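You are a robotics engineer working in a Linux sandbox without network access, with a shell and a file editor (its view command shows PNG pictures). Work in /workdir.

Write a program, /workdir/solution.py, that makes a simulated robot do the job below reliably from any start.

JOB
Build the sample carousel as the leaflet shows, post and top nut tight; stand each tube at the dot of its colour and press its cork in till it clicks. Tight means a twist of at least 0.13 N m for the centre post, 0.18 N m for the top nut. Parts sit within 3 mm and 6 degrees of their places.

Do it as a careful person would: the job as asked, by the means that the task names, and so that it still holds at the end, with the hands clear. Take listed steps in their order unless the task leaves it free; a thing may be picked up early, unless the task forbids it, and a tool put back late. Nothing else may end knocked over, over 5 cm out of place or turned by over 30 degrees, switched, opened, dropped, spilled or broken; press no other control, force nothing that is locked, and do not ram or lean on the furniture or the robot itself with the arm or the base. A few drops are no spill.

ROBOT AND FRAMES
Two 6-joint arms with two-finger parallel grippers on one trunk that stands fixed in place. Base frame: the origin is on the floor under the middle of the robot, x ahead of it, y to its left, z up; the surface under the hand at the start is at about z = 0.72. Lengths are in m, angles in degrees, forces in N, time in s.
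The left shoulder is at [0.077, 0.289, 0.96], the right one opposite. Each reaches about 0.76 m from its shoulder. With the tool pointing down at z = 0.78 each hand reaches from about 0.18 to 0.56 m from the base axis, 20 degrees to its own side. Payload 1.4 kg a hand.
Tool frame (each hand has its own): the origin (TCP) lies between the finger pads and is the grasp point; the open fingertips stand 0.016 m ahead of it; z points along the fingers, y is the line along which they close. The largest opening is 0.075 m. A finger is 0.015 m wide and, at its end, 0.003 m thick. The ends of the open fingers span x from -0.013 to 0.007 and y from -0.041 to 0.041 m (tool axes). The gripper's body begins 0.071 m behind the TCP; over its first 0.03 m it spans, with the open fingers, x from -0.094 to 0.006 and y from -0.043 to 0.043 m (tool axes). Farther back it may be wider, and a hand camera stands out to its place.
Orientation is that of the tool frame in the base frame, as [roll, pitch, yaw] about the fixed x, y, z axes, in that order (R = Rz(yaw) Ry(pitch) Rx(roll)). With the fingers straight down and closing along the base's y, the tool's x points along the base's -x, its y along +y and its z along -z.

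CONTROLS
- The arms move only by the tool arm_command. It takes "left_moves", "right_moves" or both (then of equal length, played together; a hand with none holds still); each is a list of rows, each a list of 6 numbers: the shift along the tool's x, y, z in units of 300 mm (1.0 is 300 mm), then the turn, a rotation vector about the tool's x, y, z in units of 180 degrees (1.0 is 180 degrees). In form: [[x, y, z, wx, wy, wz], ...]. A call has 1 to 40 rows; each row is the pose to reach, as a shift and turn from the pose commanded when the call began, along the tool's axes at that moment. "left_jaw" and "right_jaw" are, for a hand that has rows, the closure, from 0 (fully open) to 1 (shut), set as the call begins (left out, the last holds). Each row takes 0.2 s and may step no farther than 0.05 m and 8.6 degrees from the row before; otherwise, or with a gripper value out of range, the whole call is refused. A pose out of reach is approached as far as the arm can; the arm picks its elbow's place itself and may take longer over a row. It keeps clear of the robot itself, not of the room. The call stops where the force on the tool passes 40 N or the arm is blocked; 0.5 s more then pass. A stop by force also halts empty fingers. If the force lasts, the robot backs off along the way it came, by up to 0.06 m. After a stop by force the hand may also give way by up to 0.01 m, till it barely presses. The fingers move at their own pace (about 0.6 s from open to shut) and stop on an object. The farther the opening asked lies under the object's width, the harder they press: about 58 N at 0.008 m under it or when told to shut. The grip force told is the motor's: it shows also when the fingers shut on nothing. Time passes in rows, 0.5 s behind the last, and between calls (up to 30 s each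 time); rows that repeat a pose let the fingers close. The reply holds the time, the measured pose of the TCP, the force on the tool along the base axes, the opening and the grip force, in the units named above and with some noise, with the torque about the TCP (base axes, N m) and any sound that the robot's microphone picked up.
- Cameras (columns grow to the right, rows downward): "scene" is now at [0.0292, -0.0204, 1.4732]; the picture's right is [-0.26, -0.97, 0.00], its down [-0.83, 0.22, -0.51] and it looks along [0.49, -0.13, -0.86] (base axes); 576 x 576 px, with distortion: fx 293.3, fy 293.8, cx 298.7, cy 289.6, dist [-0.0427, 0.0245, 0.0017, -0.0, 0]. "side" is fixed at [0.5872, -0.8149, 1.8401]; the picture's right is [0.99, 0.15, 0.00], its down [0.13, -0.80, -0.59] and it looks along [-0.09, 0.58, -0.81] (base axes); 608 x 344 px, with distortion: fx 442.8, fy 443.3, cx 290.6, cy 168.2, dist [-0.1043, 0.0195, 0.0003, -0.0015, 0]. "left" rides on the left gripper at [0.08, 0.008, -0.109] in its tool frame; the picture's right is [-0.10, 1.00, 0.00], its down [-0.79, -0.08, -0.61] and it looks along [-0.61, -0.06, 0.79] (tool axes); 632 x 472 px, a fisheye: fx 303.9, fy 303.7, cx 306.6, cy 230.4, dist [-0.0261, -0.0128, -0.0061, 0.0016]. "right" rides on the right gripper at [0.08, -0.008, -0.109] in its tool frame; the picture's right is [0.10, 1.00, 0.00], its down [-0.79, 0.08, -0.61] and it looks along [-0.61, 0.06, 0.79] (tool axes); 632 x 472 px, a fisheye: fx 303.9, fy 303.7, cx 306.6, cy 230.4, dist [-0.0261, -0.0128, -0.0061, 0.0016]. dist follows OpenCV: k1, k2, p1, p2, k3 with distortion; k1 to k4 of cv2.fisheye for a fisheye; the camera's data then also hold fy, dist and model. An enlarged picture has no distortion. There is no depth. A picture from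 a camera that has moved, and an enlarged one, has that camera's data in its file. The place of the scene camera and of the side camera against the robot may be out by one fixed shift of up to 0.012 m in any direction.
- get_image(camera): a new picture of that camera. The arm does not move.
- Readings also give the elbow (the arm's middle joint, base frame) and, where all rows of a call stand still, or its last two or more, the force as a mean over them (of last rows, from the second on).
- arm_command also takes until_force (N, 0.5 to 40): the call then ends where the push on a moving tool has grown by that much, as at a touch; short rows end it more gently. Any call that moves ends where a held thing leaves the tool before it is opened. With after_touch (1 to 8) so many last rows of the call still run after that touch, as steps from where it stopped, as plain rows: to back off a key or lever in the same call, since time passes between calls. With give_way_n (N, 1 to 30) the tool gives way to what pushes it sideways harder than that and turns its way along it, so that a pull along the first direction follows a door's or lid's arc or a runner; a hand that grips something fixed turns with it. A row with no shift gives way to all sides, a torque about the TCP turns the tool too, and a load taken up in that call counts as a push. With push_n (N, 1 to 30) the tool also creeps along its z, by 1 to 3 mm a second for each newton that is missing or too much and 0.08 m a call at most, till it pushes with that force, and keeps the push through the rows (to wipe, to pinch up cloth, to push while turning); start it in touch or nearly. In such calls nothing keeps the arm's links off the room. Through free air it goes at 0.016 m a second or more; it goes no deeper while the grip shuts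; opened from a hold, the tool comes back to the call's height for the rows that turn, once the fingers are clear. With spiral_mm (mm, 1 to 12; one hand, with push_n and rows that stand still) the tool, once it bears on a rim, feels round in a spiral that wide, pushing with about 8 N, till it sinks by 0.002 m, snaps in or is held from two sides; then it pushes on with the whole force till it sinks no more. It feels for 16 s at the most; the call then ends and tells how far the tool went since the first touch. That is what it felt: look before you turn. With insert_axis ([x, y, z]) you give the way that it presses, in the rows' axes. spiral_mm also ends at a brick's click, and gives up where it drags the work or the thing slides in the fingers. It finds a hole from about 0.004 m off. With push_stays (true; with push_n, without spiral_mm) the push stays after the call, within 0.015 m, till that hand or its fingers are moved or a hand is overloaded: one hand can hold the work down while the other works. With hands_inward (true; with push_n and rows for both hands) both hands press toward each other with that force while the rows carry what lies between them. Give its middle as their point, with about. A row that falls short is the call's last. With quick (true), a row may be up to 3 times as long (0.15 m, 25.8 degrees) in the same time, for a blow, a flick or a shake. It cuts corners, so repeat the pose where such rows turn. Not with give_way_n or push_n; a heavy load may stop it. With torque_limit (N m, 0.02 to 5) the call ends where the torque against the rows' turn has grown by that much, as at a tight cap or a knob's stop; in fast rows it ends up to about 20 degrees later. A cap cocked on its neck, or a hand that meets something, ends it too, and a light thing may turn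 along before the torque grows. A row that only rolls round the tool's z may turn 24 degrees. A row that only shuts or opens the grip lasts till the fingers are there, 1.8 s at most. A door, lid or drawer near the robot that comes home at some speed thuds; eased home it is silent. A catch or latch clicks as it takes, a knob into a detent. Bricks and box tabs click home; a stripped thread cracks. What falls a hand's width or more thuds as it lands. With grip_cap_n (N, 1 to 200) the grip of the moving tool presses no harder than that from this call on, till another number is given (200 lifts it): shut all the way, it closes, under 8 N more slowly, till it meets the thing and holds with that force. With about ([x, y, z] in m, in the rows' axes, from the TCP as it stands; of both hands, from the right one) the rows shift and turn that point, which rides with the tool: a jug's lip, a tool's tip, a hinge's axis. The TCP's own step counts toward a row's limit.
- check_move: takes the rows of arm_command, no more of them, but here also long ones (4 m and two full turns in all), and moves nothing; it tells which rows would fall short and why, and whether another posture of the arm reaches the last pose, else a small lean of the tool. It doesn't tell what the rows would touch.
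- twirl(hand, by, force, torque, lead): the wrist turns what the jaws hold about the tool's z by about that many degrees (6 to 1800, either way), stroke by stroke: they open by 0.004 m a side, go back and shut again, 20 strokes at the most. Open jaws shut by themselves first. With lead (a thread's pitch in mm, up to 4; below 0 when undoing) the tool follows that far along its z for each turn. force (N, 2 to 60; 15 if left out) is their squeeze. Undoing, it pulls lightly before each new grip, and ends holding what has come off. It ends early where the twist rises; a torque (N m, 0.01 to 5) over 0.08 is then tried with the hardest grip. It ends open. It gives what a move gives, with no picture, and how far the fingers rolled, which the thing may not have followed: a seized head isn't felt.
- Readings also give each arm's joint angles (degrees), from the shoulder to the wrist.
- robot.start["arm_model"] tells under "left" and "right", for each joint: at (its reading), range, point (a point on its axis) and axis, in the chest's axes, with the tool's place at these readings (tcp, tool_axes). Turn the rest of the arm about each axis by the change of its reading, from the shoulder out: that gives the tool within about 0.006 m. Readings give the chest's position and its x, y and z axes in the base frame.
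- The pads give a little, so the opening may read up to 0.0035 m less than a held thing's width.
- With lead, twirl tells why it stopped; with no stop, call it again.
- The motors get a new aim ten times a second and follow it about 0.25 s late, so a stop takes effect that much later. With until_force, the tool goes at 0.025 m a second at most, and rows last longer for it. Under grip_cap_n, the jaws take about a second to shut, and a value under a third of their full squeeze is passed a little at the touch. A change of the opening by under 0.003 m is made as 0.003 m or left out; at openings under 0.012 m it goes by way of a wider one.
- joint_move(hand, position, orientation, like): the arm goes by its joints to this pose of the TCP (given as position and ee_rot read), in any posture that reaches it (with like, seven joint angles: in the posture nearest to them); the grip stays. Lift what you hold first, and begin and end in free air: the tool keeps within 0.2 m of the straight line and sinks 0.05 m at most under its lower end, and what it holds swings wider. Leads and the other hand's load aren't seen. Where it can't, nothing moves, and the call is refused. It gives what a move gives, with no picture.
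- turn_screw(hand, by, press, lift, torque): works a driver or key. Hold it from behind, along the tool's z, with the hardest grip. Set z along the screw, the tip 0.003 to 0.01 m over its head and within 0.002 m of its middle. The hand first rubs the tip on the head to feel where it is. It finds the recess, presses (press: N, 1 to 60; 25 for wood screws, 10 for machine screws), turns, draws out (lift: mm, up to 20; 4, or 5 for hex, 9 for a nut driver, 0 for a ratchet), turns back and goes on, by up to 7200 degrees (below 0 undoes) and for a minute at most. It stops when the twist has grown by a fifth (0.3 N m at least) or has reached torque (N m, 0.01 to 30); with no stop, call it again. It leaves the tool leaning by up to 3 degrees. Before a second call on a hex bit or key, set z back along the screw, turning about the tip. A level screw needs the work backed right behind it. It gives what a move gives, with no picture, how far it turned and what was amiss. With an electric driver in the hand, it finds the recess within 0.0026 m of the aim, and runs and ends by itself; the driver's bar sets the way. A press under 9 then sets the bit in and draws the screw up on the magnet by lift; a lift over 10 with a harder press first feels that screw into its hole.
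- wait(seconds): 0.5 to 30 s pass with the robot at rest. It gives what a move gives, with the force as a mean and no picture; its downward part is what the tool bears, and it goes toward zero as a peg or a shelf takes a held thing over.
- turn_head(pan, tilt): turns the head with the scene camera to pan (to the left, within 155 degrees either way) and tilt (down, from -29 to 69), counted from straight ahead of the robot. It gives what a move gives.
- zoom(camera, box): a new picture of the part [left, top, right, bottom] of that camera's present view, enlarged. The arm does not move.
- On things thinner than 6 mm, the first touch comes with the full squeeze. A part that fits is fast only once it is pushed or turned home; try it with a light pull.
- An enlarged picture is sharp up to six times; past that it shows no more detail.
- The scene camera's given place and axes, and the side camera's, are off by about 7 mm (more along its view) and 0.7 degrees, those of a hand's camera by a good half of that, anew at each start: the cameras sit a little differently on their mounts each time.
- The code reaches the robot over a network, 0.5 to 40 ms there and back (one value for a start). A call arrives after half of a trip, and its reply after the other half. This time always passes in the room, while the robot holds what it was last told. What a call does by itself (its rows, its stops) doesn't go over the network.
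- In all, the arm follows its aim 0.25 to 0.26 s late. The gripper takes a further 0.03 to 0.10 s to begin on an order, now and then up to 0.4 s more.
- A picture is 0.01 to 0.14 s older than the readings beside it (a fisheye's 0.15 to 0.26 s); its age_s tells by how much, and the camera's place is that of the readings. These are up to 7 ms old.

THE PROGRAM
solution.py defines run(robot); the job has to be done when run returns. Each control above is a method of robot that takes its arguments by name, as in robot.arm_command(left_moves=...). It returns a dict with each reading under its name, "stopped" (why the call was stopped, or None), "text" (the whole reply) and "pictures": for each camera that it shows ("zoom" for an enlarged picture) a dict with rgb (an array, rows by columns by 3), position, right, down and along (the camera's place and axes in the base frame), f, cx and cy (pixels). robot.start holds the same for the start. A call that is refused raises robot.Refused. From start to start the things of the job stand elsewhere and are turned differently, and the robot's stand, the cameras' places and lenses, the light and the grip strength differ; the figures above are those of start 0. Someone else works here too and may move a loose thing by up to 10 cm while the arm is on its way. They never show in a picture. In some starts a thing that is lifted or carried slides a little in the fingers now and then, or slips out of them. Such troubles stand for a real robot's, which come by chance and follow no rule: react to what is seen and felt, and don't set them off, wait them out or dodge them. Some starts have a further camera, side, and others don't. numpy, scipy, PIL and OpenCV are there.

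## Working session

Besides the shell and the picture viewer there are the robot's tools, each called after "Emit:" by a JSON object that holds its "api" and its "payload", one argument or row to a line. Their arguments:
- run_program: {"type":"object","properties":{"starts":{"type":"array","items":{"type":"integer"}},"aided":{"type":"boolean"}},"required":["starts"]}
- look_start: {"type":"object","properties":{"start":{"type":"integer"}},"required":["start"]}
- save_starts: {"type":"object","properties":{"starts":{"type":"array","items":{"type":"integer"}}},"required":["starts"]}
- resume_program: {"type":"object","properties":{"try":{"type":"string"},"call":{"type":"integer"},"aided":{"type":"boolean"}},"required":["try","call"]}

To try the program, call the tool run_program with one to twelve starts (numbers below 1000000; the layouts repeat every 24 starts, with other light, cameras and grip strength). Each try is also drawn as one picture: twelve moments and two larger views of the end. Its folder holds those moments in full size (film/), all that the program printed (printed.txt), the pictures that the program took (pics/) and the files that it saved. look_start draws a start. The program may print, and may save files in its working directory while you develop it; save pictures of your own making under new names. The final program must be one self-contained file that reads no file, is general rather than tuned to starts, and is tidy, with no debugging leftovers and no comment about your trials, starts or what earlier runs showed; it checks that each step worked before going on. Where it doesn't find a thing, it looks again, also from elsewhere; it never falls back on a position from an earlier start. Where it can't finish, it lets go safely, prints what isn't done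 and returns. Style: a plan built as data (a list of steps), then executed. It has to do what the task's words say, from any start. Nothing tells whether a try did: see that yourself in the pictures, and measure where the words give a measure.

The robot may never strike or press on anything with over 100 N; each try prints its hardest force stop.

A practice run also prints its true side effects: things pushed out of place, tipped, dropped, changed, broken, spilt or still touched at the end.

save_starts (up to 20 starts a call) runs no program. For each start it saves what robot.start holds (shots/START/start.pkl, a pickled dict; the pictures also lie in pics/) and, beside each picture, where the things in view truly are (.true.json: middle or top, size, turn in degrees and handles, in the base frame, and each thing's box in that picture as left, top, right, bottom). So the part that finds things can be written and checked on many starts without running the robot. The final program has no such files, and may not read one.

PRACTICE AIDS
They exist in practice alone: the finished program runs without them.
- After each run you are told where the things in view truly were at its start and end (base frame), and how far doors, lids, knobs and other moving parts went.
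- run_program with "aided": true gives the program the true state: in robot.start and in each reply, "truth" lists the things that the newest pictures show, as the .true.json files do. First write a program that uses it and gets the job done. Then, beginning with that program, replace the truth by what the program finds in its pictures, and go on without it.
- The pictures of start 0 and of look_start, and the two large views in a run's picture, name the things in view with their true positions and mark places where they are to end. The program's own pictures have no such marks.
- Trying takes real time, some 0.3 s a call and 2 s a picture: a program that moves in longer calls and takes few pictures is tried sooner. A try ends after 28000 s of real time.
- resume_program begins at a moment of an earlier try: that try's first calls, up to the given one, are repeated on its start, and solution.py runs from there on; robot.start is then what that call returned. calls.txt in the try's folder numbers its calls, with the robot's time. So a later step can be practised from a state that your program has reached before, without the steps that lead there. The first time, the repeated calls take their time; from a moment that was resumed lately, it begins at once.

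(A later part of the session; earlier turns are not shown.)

```bash
cd /workdir && cp solution.py solution_031.py && grep -n "!!\|>>\|pick\|found" runs/030_start97/dev.log | sed -n 1,80p | cut -c1-260
```

```text
52:  found dis 70 [ 274 -170], cor 68 [458 227], cor 67 [308  57], cor 67 [295  -8], cor 66 [421 179], cor 66 [230   7], cor 63 [529 309], cor 62 [343 159], nut 54 [389 -83], pin 41 [532 213], ora 33 [799 273], yel 32 [585 269], pos 29 [400 141] lying, blu 29 
53:>> [88] done: find the parts
55:>> [88] done: make room around the base
62: [93] pick post at [397 141 731] axis [-0.39 -0.92 -0.  ]: right lean -44 az 180 mark 9
81: [113] pick post at [247 -53 720] axis [ 0. -0.  1.]: left lean 40 az 134 mark 14
106:>> [139] done: stand the post on the base's stud
222:>> [253] done: tighten the post
224: [253] pick disc at [ 274 -170  720] axis [ 0. -0.  1.]: right lean 24 az 58 mark 15
251:>> [282] done: slide the disc onto the post
253: [282] pick nut at [389 -83 721] axis [-0.  0.  1.]: left lean 24 az 311 mark 18
277:>> [308] done: set the top nut on the post
470:>> [499] done: tighten the top nut
472: [499] pick pink tube at [532 213 721] axis [-0. -0.  1.]: left lean 16 az -11 mark 16
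498:>> [525] done: stand the pink tube at its dot
500: [525] pick yellow tube at [585 269 721] axis [-0.01  0.    1.  ]: left lean 32 az 362 mark 13
526:>> [551] done: stand the yellow tube at its dot
528: [551] pick purple tube at [644 254 720] axis [-0.  0.  1.]: left lean 32 az 355 mark 13
554:>> [577] done: stand the purple tube at its dot
556: [577] pick blue tube at [615  95 723] axis [0. 0. 1.]: left lean 40 az 342 mark 13
591:  [613 arm_command] !! {'stopped': 'stopped in row 4 (left hand): the held thing left the tool; the commanded pose is now the measured one', 'stopped in row 4 (left hand)': 'the held thing left the tool; the commanded pose is now the measured one'}
593:>> [613] trouble with 'stand the blue tube at its dot': the left hand: stopped in row 4 (left hand): the held thing left the tool; the commanded pose is now the measured one
610:  found cor 64 [422 178], cor 64 [458 226], cor 63 [307  58], cor 62 [342 158], cor 62 [529 308], cor 59 [295  -6], cor 58 [230   8], ora 36 [796 272], red 26 [733 149], gre 20 [651 130], blu 4 [ 882 -127]
612: [647] pick green tube at [651 130 722] axis [0.01 0.   1.  ]: left lean 40 az 346 mark 13
668:>> [703] done: stand the green tube at its dot
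670: [703] pick red tube at [733 149 720] axis [-0.01 -0.    1.  ]: left lean 60 az -7 mark 12
688: [722] pick red tube at [ 274 -163  720] axis [0. 0. 1.]: left lean 40 az 292 mark 9
715:>> [749] done: stand the red tube at its dot
717: [749] pick orange tube at [796 272 721] axis [-0.02  0.    1.  ]: left lean 72 az 354 mark 7
735: [769] pick orange tube at [ 271 -161  720] axis [ 0. -0.  1.]: right lean 40 az 200 mark 10
764:>> [797] done: stand the orange tube at its dot
768:>> [797] trouble with 'stand the blue tube at its dot': no grip takes the blue tube toward its place
788:  found cor 66 [308  56], cor 66 [296  -7], cor 65 [457 227], cor 65 [421 179], cor 64 [529 308], cor 59 [230   8], cor 59 [342 158]
791:>> [840] trouble with 'stand the blue tube at its dot': the blue tube is not to be seen
811:  found cor 66 [421 179], cor 65 [458 227], cor 65 [308  57], cor 64 [530 309], cor 63 [230   7], cor 63 [342 159], cor 63 [296  -7]
814:>> [882] trouble with 'stand the blue tube at its dot': the blue tube is not to be seen
832:  found cor 66 [457 226], cor 66 [421 179], cor 64 [342 158], cor 64 [307  58], cor 63 [529 308], cor 60 [296  -7], cor 59 [229   8], blu 4 [ 882 -120] lying
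836:>> [918] trouble with 'stand the blue tube at its dot': no grip takes the blue tube toward its place
856:  found cor 66 [457 227], cor 66 [308  57], cor 65 [296  -7], cor 65 [421 179], cor 64 [529 308], cor 59 [230   7], cor 58 [343 159]
859:>> [960] trouble with 'stand the blue tube at its dot': the blue tube is not to be seen
879:  found cor 69 [422 179], cor 67 [458 227], cor 66 [308  58], cor 63 [230   7], cor 62 [296  -8], cor 61 [343 159], cor 60 [529 309]
882:>> [1002] trouble with 'stand the blue tube at its dot': the blue tube is not to be seen
900:  found cor 66 [421 179], cor 65 [307  58], cor 64 [457 226], cor 62 [342 158], cor 61 [529 308], cor 61 [295  -7], cor 58 [229   8], blu 4 [ 882 -118] lying
904:>> [1038] trouble with 'stand the blue tube at its dot': no grip takes the blue tube toward its place
924:  found cor 66 [421 179], cor 65 [308  57], cor 65 [457 227], cor 64 [295  -7], cor 63 [229   7], cor 63 [529 308], cor 58 [342 159]
927:>> [1080] trouble with 'stand the blue tube at its dot': the blue tube is not to be seen
933:>> [1085] left: 8
```

```bash
cd /workdir && grep -n "!!\|>>\|pick\|found\|put_down\|closed" runs/030_start100/dev.log | sed -n 1,80p | cut -c1-300; ls runs/030_start100/st runs/030_start97/st
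```

```text
50:  found cor 69 [434 187], dis 69 [ 235 -212], cor 67 [474 235], cor 66 [297  99], cor 64 [356  74], cor 64 [299   8], cor 61 [225  -1], nut 60 [303 -82], cor 57 [206 -80], pos 38 [ 372 -147] lying, pin 36 [472 139], pur 31 [538 204], ora 31 [751 200], blu 27 [590  54], yel 25 [607 147], red 16 [6
51:>> [86] done: find the parts
53:>> [86] done: make room around the base
59: [89] pick post at [ 371 -143  731] axis [ 0.05 -1.   -0.  ]: right lean -92 az 190 mark 9
66:  [96] closed w 21.2 g 34
69: [99] put_down at [ 370 -173  731] axis [-0.5   0.87  0.  ] az 180
70:  [100 arm_command] !! {'stopped': 'stopped in row 33 (right hand): the held thing left the tool; the commanded pose is now the measured one', 'heard': 'thud', 'stopped in row 33 (right hand)': 'the held thing left the tool; the commanded pose is now the measured one'}
72:>> [100] trouble with 'stand the post on the base's stud': the right hand: stopped in row 33 (right hand): the held thing left the tool; the commanded pose is now the measured one
87:  found cor 65 [474 236], dis 65 [ 235 -212], cor 63 [434 188], cor 63 [299   9], cor 61 [298  99], cor 60 [356  74], cor 59 [225  -1], cor 58 [206 -80], nut 53 [303 -82], pos 38 [ 372 -173] lying, pin 35 [472 139], pur 31 [539 204], ora 30 [752 201], blu 26 [590  55], yel 25 [606 147], red 15 [6
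93: [131] pick post at [ 372 -173  731] axis [-0.5   0.86  0.01]: left lean -52 az 179 mark 10
100:  [139] closed w 21.1 g 37
102:  [141 arm_command] !! {'stopped': 'stopped in row 1 (left hand): the held thing left the tool; the commanded pose is now the measured one', 'stopped in row 1 (left hand)': 'the held thing left the tool; the commanded pose is now the measured one'}
104:>> [143] trouble with 'stand the post on the base's stud': the post has slipped out of the fingers
123:  found dis 69 [ 235 -212], cor 65 [356  75], cor 65 [299   8], cor 64 [474 236], cor 64 [436 188], cor 60 [298  99], cor 60 [224  -1], nut 60 [302 -82], cor 58 [206 -80], pin 33 [474 138], pur 32 [540 204], ora 29 [754 201], blu 25 [592  54], pos 25 [380 -98] lying, yel 22 [609 148], gre 17 [62
129: [186] pick post at [ 401 -141  731] axis [-0.48  0.88 -0.  ]: left lean -52 az 170 mark 6
134: [192] pick post at [378 -97 731] axis [ 0.44 -0.9   0.  ]: right lean 110 az 0 mark 8
139: [197] pick post at [ 399 -141  731] axis [-0.45  0.9   0.  ]: left lean -52 az 170 mark 6
146:  [205] closed w 21.1 g 34
150: [209] put_down at [348 130 720] axis [0. 0. 1.] az 80
151:  [210 arm_command] !! {'stopped': 'stopped in row 4 (left hand): the held thing left the tool; the commanded pose is now the measured one', 'stopped in row 4 (left hand)': 'the held thing left the tool; the commanded pose is now the measured one'}
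153:>> [210] trouble with 'stand the post on the base's stud': the left hand: stopped in row 4 (left hand): the held thing left the tool; the commanded pose is now the measured one
170:  found dis 69 [ 235 -212], cor 68 [434 188], cor 65 [355  74], cor 64 [300   9], cor 64 [473 235], cor 63 [206 -79], cor 63 [298  99], cor 61 [225  -1], nut 49 [295 -84], ora 35 [753 201], pin 35 [472 138], pos 29 [324 -62] lying, blu 28 [589  55], pur 27 [538 204], yel 24 [608 148], red 19 [66
177:>> [247] trouble with 'stand the post on the base's stud': no grip takes the post toward its place
192:  found cor 64 [299   8], dis 64 [ 235 -211], cor 63 [475 235], cor 62 [434 188], cor 59 [356  74], cor 59 [297  99], cor 57 [225   0], cor 57 [206 -80], nut 44 [295 -84], pos 35 [ 338 -109] lying, pin 34 [473 138], pur 31 [539 204], ora 28 [752 201], blu 26 [591  55], yel 26 [608 147], red 16 [
195:>> [275] trouble with 'stand the post on the base's stud': no grip takes the post toward its place
214:  found dis 70 [ 235 -212], cor 67 [299   8], cor 65 [356  74], cor 65 [436 188], cor 64 [297  99], cor 63 [474 235], cor 59 [224  -1], cor 59 [205 -80], nut 54 [294 -84], pin 31 [473 138], pur 31 [539 204], pos 30 [324 -62] lying, ora 28 [751 200], blu 25 [591  54], yel 20 [608 147], gre 16 [62
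221:>> [318] trouble with 'stand the post on the base's stud': no grip takes the post toward its place
238:  found dis 69 [ 235 -212], cor 67 [473 235], cor 66 [434 188], cor 65 [298  99], cor 64 [300   8], cor 61 [206 -79], cor 61 [355  74], cor 59 [225  -1], nut 49 [295 -84], pin 35 [473 137], ora 35 [754 200], blu 28 [588  54], pos 28 [324 -61] lying, pur 27 [538 204], yel 22 [607 147], red 18 [66
245:>> [355] trouble with 'stand the post on the base's stud': no grip takes the post toward its place
260:  found dis 63 [ 235 -211], cor 63 [474 236], cor 63 [434 188], cor 62 [300   8], cor 60 [298 100], cor 60 [355  74], cor 58 [225   0], cor 58 [206 -80], nut 48 [295 -84], pin 35 [473 139], pur 32 [539 204], ora 32 [753 201], blu 26 [590  55], yel 26 [607 148], pos 18 [ 341 -117] lying, red 16 [
267:>> [386] trouble with 'stand the post on the base's stud': no grip takes the post toward its place
273:>> [391] left: 19
runs/030_start100/st:
0000_find_nd_the_parts.pkl
0086_make_und_the_base.pkl
0086_stand_base's_stud.pkl
0100_trouble.pkl
0128_stand_base's_stud.pkl
0143_trouble.pkl
0183_stand_base's_stud.pkl
0210_trouble.pkl
0244_stand_base's_stud.pkl
0247_trouble.pkl
0275_stand_base's_stud.pkl
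0275_trouble.pkl
0315_stand_base's_stud.pkl
0318_trouble.pkl
0352_stand_base's_stud.pkl
0355_trouble.pkl
0383_stand_base's_stud.pkl
0386_trouble.pkl
0391_end.pkl

runs/030_start97/st:
0000_find_nd_the_parts.pkl
0088_make_und_the_base.pkl
0088_stand_base's_stud.pkl
0139_tightten_the_post.pkl
0253_slidento_the_post.pkl
0282_set_t_on_the_post.pkl
0308_tight_the_top_nut.pkl
0499_stande_at_its_dot.pkl
0525_stande_at_its_dot.pkl
0551_stande_at_its_dot.pkl
0577_stande_at_its_dot.pkl
0613_trouble.pkl
0647_stande_at_its_dot.pkl
0703_stande_at_its_dot.pkl
0749_stande_at_its_dot.pkl
0797_stande_at_its_dot.pkl
0797_trouble.pkl
0840_stande_at_its_dot.pkl
0840_trouble.pkl
0882_stande_at_its_dot.pkl
0882_trouble.pkl
0918_stande_at_its_dot.pkl
0918_trouble.pkl
0960_stande_at_its_dot.pkl
0960_trouble.pkl
1002_stande_at_its_dot.pkl
1002_trouble.pkl
1038_stande_at_its_dot.pkl
1038_trouble.pkl
1080_stande_at_its_dot.pkl
1080_trouble.pkl
1085_end.pkl
```

```bash
cd /workdir && cat dev/t59.py; ls runs | sed 's/_start.*//' | uniq -c | tail -15; cd dev; for r in 026 027 028 029 030; do echo == $r; python3 t59.py $r 2>&1 | tail -20; done
```

```text
import glob,re,sys,numpy as np
for r in sorted(sum((glob.glob('/workdir/runs/%s_*'%a) for a in sys.argv[1:]),[])):
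    try: L=open(r+'/dev.log').read().split('\n')
    except: continue
    out=[]; picks=0; last=''
    for l in L:
        m=re.search(r'pick (.*) at .*axis \[(.*)\]: (\w+) lean (\S+)',l)
        if m: picks+=1; last=m[1][:3]+m[4]; k=0
        m=re.search(r'\[(\d+)\] fit (\w+)_load (\S+) .* moved \[(.*)\]',l)
        if m:
            v=np.array(m[4].split(),float); k+=1
            if np.linalg.norm(v[:3])>5 or abs(v[3:5]).max()>5: out.append('%s#%d[%s %.0f,%.0f,%.0f %.0fdeg]'%(last,k,m[1],*v[:3],np.hypot(*v[3:5])))
        if 'left the tool' in l and '!!' in l: out.append('OUT(%s %s)'%(last,re.search(r'\[(\d+)',l)[1]))
    print(r[14:],picks,' '.join(out))
      1 017
      1 018
      1 019
      1 020
      1 021
      1 022
      1 023
      4 024
      6 025
      1 026
      1 027
     12 028
     12 029
     12 030
      2 031
== 026
026_start29 0 
== 027
027_start51 0 
== 028
028_start72 26 
028_start73 22 
028_start74 20 yel40#3[598 -8,-8,1 8deg]
028_start75 2 
028_start76 26 OUT(pos-92 97) pos-110#1[145 3,-1,-5 11deg] OUT(pos-52 162)
028_start77 0 
028_start78 19 
028_start79 19 
028_start80 23 
028_start81 0 
028_start82 20 red68#1[586 6,-2,2 4deg]
028_start83 12 pos8#1[140 -1,-0,-13 1deg] OUT(blu40 595)
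== 029
029_start84 24 pos-44#1[101 9,-1,-1 9deg]
029_start85 23 pos-52#1[119 11,-1,7 16deg] pos-52#2[122 6,-2,-11 5deg]
029_start86 18 
029_start87 20 
029_start88 21 
029_start89 25 cor40#6[1370 -2,-1,4 13deg]
029_start90 22 
029_start91 23 
029_start92 23 blu32#1[734 4,-2,-8 3deg]
029_start93 23 
029_start94 23 red68#1[666 4,-4,-0 4deg] gre32#1[715 7,-2,-13 7deg]
029_start95 13 pur68#1[502 7,-1,0 3deg] blu40#3[582 -8,-1,0 6deg] red68#1[658 6,-1,1 4deg]
== 030
030_start100 5 OUT(pos-92 100) OUT(pos-52 141) OUT(pos-52 210)
030_start101 25 yel32#3[573 -6,-4,0 5deg]
030_start102 19 
030_start103 19 
030_start104 23 
030_start105 23 blu24#3[540 -17,0,2 12deg] blu24#4[567 -9,-0,1 6deg]
030_start106 20 
030_start107 25 
030_start96 26 
030_start97 13 OUT(blu40 613) gre40#3[686 -18,4,2 13deg]
030_start98 19 
030_start99 19 
```

```bash
cd /workdir && sed -n 575,600p runs/030_start97/dev.log | cut -c1-220; sed -n 59,72p runs/030_start100/dev.log | cut -c1-220;  sed -n 93,104p runs/030_start100/dev.log | cut -c1-220; sed -n 139,153p runs/030_start100/dev.log | cut -c1-220
```

```text
  [598] push 2 miss [-0.2 -0.7 -4. ] turn [-0.1 -0.  -0.1] Fz 0.5 Tz 0.05 w 24.1
 [598] work_in catch 0.0100 az 464
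  [599] push 0 miss [-0.6 -0.9  0.5] turn [-0.   0.3 -0.1] Fz 0.5 Tz 0.02 w 24.1
  [600] push 2 miss [ 0.2 -2.3  2.5] turn [-0.2 -0.1 -0.1] Fz 3.0 Tz -0.04 w 24.1
  [601] push 3 miss [ 0.4 -1.4  5.2] turn [-0.3 -0.2  0.1] Fz 5.1 Tz -0.03 w 24.1
  [603] fit STACK_fits 0.73 at [488.   24.4 717.2] moved [ 0.9 -1.9 -1.8 -0.  -0.1  0.2]
  [603] fit TUBE_on_ca 0.48 at [465.4  69.5 734. ] moved [-2.2  0.6 -0.2  0.1  1.2  0. ]
  [604] push 0 miss [-1.8  0.8 -6.9] turn [0.2 0.9 0. ] Fz -1.3 Tz 0.00 w 24.1
  [607] moved left to [460  74 904] off 2.2 mm 0.3 deg F [ 1. -1. -1.] w 24.1 cpu 0.0
  [608] fit TUBE_load 0.66 at [464.7  71.2 819.3] moved [-1.2  0.   0.  -0.   0.8 -0. ]
  [609] fit STACK_fits 0.75 at [487.7  26.3 718.7] moved [-0.9 -1.6  1.5  0.2 -0.3  1.1]
  [610] push 0 miss [-0.6 -0.5  1.6] turn [ 0.2  0.  -0.3] Fz 0.1 Tz 0.00 w 24.1
 [610] work_in catch 0.0666 az 464
  [611] push 0 miss [ 1.1 -0.9  3.3] turn [-0.4 -0.5  0. ] Fz 1.7 Tz -0.02 w 24.1
  [612] push 2 miss [-1.1 -0.2 -2.1] turn [-0.2  0.2  0.2] Fz 0.0 Tz 0.02 w 24.1
 [612] work_in catch 0.0100 az 464
  [613 arm_command] !! {'stopped': 'stopped in row 4 (left hand): the held thing left the tool; the commanded pose is now the measured one', 'stopped in row 4 (left hand)': 'the held thing left the tool; the commanded po
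== trouble: call 613, t 995, real 1591, cpu 54
>> [613] trouble with 'stand the blue tube at its dot': the left hand: stopped in row 4 (left hand): the held thing left the tool; the commanded pose is now the measured one
 [613] withdraw left 0.0088
  [616] push 0 miss [-0.9 -0.2 -3.3] turn [ 0.1  0.3 -0. ] Fz -0.8 Tz -0.02 w 36.0
  [618] moved left to [219 255 981] off 2.7 mm 0.4 deg F [ 1. -1.  0.] w 36.0 cpu 0.0
 [618] withdraw right 0.0339
 [618] look_again 
  [620] moved left to [ 270  310 1000] off 3.7 mm 0.2 deg F [-1. -1. -1.] w 74.9 cpu 0.0
  [623] moved left to [ 360  310 1040] off 2.7 mm 0.2 deg F [-1. -0. -1.] w 74.9 cpu 0.0
 [89] pick post at [ 371 -143  731] axis [ 0.05 -1.   -0.  ]: right lean -92 az 190 mark 9
  [91] moved right to [ 372 -183  807] off 3.4 mm 0.6 deg F [-0. -0.  1.] w 33.5 cpu 0.1
  [92] fit POST_recog 0.63 at [ 369.8 -142.6  730.4] moved [ 0.5 -1.6 -0.4 -0.4 -0.   0. ]
  [92] fit POST_right 0.62 at [ 372.4 -192.6  730.6] moved [-0.2  0.   1.9  0.1 -0.   0. ]
  [93] push 0 miss [-0.1 -1.  -0.4] turn [-0.1 -0.1  0. ] Fz 1.1 Tz 0.00 w 33.5
  [94] push 0 miss [-1.5 -1.5 -0.3] turn [-0.2  0.4  0. ] Fz 0.8 Tz 0.00 w 33.5
  [95] push 0 miss [ 0.3 -1.   0.2] turn [-0.  -0.2 -0.2] Fz -0.6 Tz -0.01 w 33.5
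  [96] closed w 21.2 g 34
  [97] push 0 miss [-3.9 -2.5 -6.2] turn [-0.5  1.  -0.2] Fz -4.3 Tz -0.03 w 21.2
  [99] fit POST_load 0.70 at [ 367.5 -145.1  763. ] moved [ 0.7 -0.2 -0.8 -0.2 -0.4  0. ]
 [99] put_down at [ 370 -173  731] axis [-0.5   0.87  0.  ] az 180
  [100 arm_command] !! {'stopped': 'stopped in row 33 (right hand): the held thing left the tool; the commanded pose is now the measured one', 'heard': 'thud', 'stopped in row 33 (right hand)': 'the held thing left the t
== trouble: call 100, t 160, real 397, cpu 45
>> [100] trouble with 'stand the post on the base's stud': the right hand: stopped in row 33 (right hand): the held thing left the tool; the commanded pose is now the measured one
 [131] pick post at [ 372 -173  731] axis [-0.5   0.86  0.01]: left lean -52 az 179 mark 10
  [133] moved right to [ 219 -264  981] off 1.4 mm 0.4 deg F [ 0.  1. -0.] w 75.1 cpu 0.0
  [135] moved left to [ 349 -133  805] off 4.5 mm 0.5 deg F [-1.  1.  0.] w 33.3 cpu 0.0
  [136] fit POST_recog 0.62 at [ 370.8 -173.   731. ] moved [-0.   1.1  0.3  0.4  0.2 -0. ]
  [136] fit POST_right 0.54 at [ 346.1 -130.   730.7] moved [ 0.3  0.   2.5  0.  -0.1 -0. ]
  [137] push 0 miss [ 1.8 -2.4  1.4] turn [-0.2 -0.1  0.1] Fz -1.7 Tz 0.01 w 33.3
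  [138] push 0 miss [-0.3 -0.4 -0.9] turn [-0.2 -0.2  0. ] Fz 0.7 Tz -0.02 w 33.3
  [139] closed w 21.1 g 37
  [140] push 0 miss [-4.3  5.3 -8.1] turn [1.  0.7 0.1] Fz -2.0 Tz 0.01 w 22.1
  [141 arm_command] !! {'stopped': 'stopped in row 1 (left hand): the held thing left the tool; the commanded pose is now the measured one', 'stopped in row 1 (left hand)': 'the held thing left the tool; the commanded po
== trouble: call 143, t 238, real 514, cpu 72
>> [143] trouble with 'stand the post on the base's stud': the post has slipped out of the fingers
 [197] pick post at [ 399 -141  731] axis [-0.45  0.9   0.  ]: left lean -52 az 170 mark 6
  [199] moved right to [ 219 -264  981] off 2.8 mm 0.5 deg F [1. 0. 1.] w 32.9 cpu 0.1
  [201] moved left to [ 378 -101  805] off 2.8 mm 0.5 deg F [-1.  2.  0.] w 34.0 cpu 0.0
  [202] fit POST_recog 0.74 at [ 399.9 -141.9  730.5] moved [ 0.5 -0.1 -1.1  0.4  0.1  0. ]
  [202] fit POST_right 0.58 at [377.9 -96.8 730.4] moved [ 0.   0.1  1.9  0.1 -0.1  0. ]
  [203] push 0 miss [-0.4 -1.6 -0.5] turn [ 0.2  0.1 -0.1] Fz 1.4 Tz -0.01 w 34.0
  [204] push 0 miss [-0.3 -0.7  1.1] turn [-0.5 -0.1 -0.1] Fz 0.5 Tz 0.01 w 34.0
  [205] closed w 21.1 g 34
  [206] push 0 miss [ -5.    8.6 -15.7] turn [2.  1.6 0.1] Fz -2.9 Tz 0.02 w 21.1
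  [207] push 0 miss [-0.5  1.8 -0.2] turn [0.2 0.3 0.1] Fz -4.3 Tz 0.04 w 21.1
  [209] fit POST_load 0.71 at [ 398.9 -139.4  768.9] moved [ 1.  -0.2  1.7  0.1  0.7 -0. ]
 [209] put_down at [348 130 720] axis [0. 0. 1.] az 80
  [210 arm_command] !! {'stopped': 'stopped in row 4 (left hand): the held thing left the tool; the commanded pose is now the measured one', 'stopped in row 4 (left hand)': 'the held thing left the tool; the commanded po
== trouble: call 210, t 377, real 714, cpu 127
>> [210] trouble with 'stand the post on the base's stud': the left hand: stopped in row 4 (left hand): the held thing left the tool; the commanded pose is now the measured one
```

```bash
cd /workdir && sed -n 556,576p runs/030_start97/dev.log | cut -c1-200; echo ....; grep -n "pick blue" runs/028_start83/dev.log; awk '/pick blue/{f=1} f{print; n++} n>42{exit}' runs/028_start83/dev.log | cut -c1-200
```

```text
 [577] pick blue tube at [615  95 723] axis [0. 0. 1.]: left lean 40 az 342 mark 13
  [579] moved left to [610  97 855] off 8.8 mm 0.8 deg F [-2.  1.  0.] w 36.0 cpu 0.0
  [580] fit TUBE_recog 0.37 at [615.7  97.3 721.5] moved [ 0.8  2.4 -1.9  0.2 -0.1  0. ]
  [581] push 0 miss [ 3.1 -1.9  1.1] turn [-0.3 -0.3  0. ] Fz 1.5 Tz 0.01 w 36.0
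  [582] push 0 miss [-0.5  0.2 -1.6] turn [ 0.2  0.  -0.3] Fz 0.1 Tz 0.01 w 36.0
  [583] push 0 miss [-0.7  0.3 -1.7] turn [ 0.2  0.  -0.4] Fz -0.2 Tz -0.04 w 36.0
  [584] push 0 miss [-0.4 -0.4 -0.8] turn [-0.2  0.1  0.2] Fz 0.5 Tz 0.01 w 36.0
  [585] closed w 24.1 g 27
  [586] push 0 miss [-1.2  0.6 -6.8] turn [0.2 0.7 0. ] Fz -1.2 Tz 0.01 w 24.1
  [588] fit TUBE_load 0.61 at [614.2  98.2 763.8] moved [ 1.1 -0.7  0.  -0.3 -0.8  0. ]
  [590] moved left to [461  75 905] off 3.8 mm 0.4 deg F [ 1. -0. -0.] w 24.1 cpu 0.0
  [591] fit TUBE_load 0.66 at [468.4  74.5 821.1] moved [ 0.   0.1  0.1  0.1 -0.2  0. ]
  [592] fit STACK_fits 0.81 at [489.9  23.5 719. ] moved [ 0.7  1.5  0.7  0.2 -0.3 -0.2]
  [593] push 0 miss [-1.1 -1.6  4.9] turn [-0.2 -0.5 -0.3] Fz 0.3 Tz -0.01 w 24.1
 [593] work_in catch 0.0666 az 464
  [594] push 0 miss [-0.2 -0.6 -0.3] turn [-0.2 -0.  -0.1] Fz -0.3 Tz 0.06 w 24.1
  [595] push 2 miss [-1.2 -0.4  4.6] turn [-0.2  0.  -0.1] Fz 5.6 Tz 0.01 w 24.1
  [596] push 0 miss [-1.5 -0.1 -7. ] turn [ 0.2  0.8 -0.1] Fz -0.6 Tz 0.00 w 24.1
  [597] push 0 miss [-0.3 -1.2 -1.1] turn [-0.1  0.1 -0.1] Fz 0.2 Tz 0.06 w 24.1
  [598] push 2 miss [-0.2 -0.7 -4. ] turn [-0.1 -0.  -0.1] Fz 0.5 Tz 0.05 w 24.1
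 [598] work_in catch 0.0100 az 464
....
547: [573] pick blue tube at [600 -37 723] axis [ 0.01 -0.    1.  ]: left lean 40 az 324 mark 12
 [573] pick blue tube at [600 -37 723] axis [ 0.01 -0.    1.  ]: left lean 40 az 324 mark 12
  [575] moved right to [ 203 -265  980] off 4.0 mm 0.4 deg F [1. 0. 0.] w 36.3 cpu 0.1
  [579] moved left to [595 -33 855] off 1.7 mm 0.4 deg F [-6.  3. -1.] w 35.9 cpu 0.0
  [580] fit TUBE_recog 0.51 at [602.1 -39.5 720.1] moved [ 2.6 -2.8 -3.   0.2 -0.2 -0. ]
  [581] push 0 miss [ 0.7  0.  -1.9] turn [-0.1  0.2  0. ] Fz 0.1 Tz -0.03 w 35.9
  [582] push 0 miss [-1.7  1.8 -3.7] turn [0.3 0.7 0.1] Fz -0.1 Tz 0.00 w 35.9
  [583] push 0 miss [-1.7 -0.3 -1.1] turn [0.3 0.2 0. ] Fz -0.7 Tz -0.06 w 35.9
  [584] push 0 miss [-0.4 -2.1  2.3] turn [-0.3 -0.4 -0.3] Fz -0.8 Tz -0.05 w 35.9
  [585] push 0 miss [ 1.1 -0.   3.9] turn [-0.3 -0.4 -0.1] Fz 0.1 Tz -0.03 w 35.9
  [586] closed w 24.1 g 28
  [587] push 0 miss [-1.6  1.2  2.3] turn [-0.1  0.   0.1] Fz -0.3 Tz 0.01 w 24.1
  [588 wait] !! {'stopped': 'stopped (left hand): the force on the tool passed its limit at 40 N (the readings are from after the stop); the commanded pose is now the measured one', 'stopped (left han
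== trouble: call 588, t 993, real 1707, cpu 77
>> [588] trouble with 'stand the blue tube at its dot': the left hand: stopped (left hand): the force on the tool passed its limit at 40 N (the readings are from after the stop); the commanded pose is
 [588] withdraw left 0.0241
 [589] set_aside 
  [590] push 0 miss [ 7.4 -4.8 33.1] turn [-2.2 -3.7  0. ] Fz -0.3 Tz 0.01 w 24.1
 [590] put_down at [486 147 720] axis [0. 0. 1.] az -20
  [591 arm_command] !! {'stopped': 'stopped in row 12 (left hand): the arm was blocked; the commanded pose is now the measured one', 'stopped in row 12 (left hand)': 'the arm was blocked; the commande
>> [591] trouble with 'stand the blue tube at its dot': the left hand: stopped in row 12 (left hand): the arm was blocked; the commanded pose is now the measured one
 [591] withdraw left 0.0241
 [592] set_aside 
  [593] push 0 miss [ -7.6   2.8 -10.1] turn [0.5 1.4 0.1] Fz -1.5 Tz -0.04 w 24.1
  [594] push 0 miss [ 0.3 -0.6  1.6] turn [-0.2 -0.  -0. ] Fz -1.0 Tz 0.02 w 24.1
 [594] put_down at [405  12 720] axis [0. 0. 1.] az -40
  [595 arm_command] !! {'stopped': 'stopped in row 5 (left hand): the held thing left the tool; the commanded pose is now the measured one', 'stopped in row 5 (left hand)': 'the held thing left the to
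>> [595] trouble with 'stand the blue tube at its dot': the left hand: stopped in row 5 (left hand): the held thing left the tool; the commanded pose is now the measured one
 [595] withdraw left 0.0070
  [598] push 0 miss [-0.9  0.9 -3.7] turn [0.2 0.4 0.1] Fz -2.0 Tz 0.00 w 35.9
  [600] moved left to [201 263 986] off 1.3 mm 0.5 deg F [ 1. -1.  0.] w 35.9 cpu 0.0
 [600] withdraw right 0.0363
 [600] look_again 
  [602] moved left to [ 270  260 1000] off 1.5 mm 0.2 deg F [-1. -0. -0.] w 75.1 cpu 0.0
  [605] moved left to [ 360  260 1040] off 1.4 mm 0.4 deg F [-1. -0. -1.] w 75.1 cpu 0.0
  [608] moved left to [ 420  210 1040] off 2.1 mm 0.7 deg F [1. 0. 0.] w 75.1 cpu 0.0
  [611] moved left to [ 420  110 1050] off 2.0 mm 0.5 deg F [-1.  1. -0.] w 75.1 cpu 0.0
  [614] moved left to [ 310   80 1000] off 2.1 mm 0.9 deg F [ 2. -1.  1.] w 75.1 cpu 0.0
  [617] moved left to [201 263 986] off 1.5 mm 0.7 deg F [-0. -0.  0.] w 75.1 cpu 0.0
  [619] moved right to [ 270 -260 1000] off 0.8 mm 0.3 deg F [-1.  0. -1.] w 75.1 cpu 0.0
  [622] moved right to [ 360 -260 1040] off 2.2 mm 0.4 deg F [-1.  0. -1.] w 75.1 cpu 0.0
  [625] moved right to [ 420 -210 1040] off 1.9 mm 0.5 deg F [-2. -1. -1.] w 75.1 cpu 0.0
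  [628] moved right to [ 420 -110 1050] off 1.8 mm 0.7 deg F [0. 0. 0.] w 75.1 cpu 0.0
  [631] moved right to [ 310  -80 1000] off 5.3 mm 0.8 deg F [1. 1. 1.] w 75.1 cpu 0.0
```

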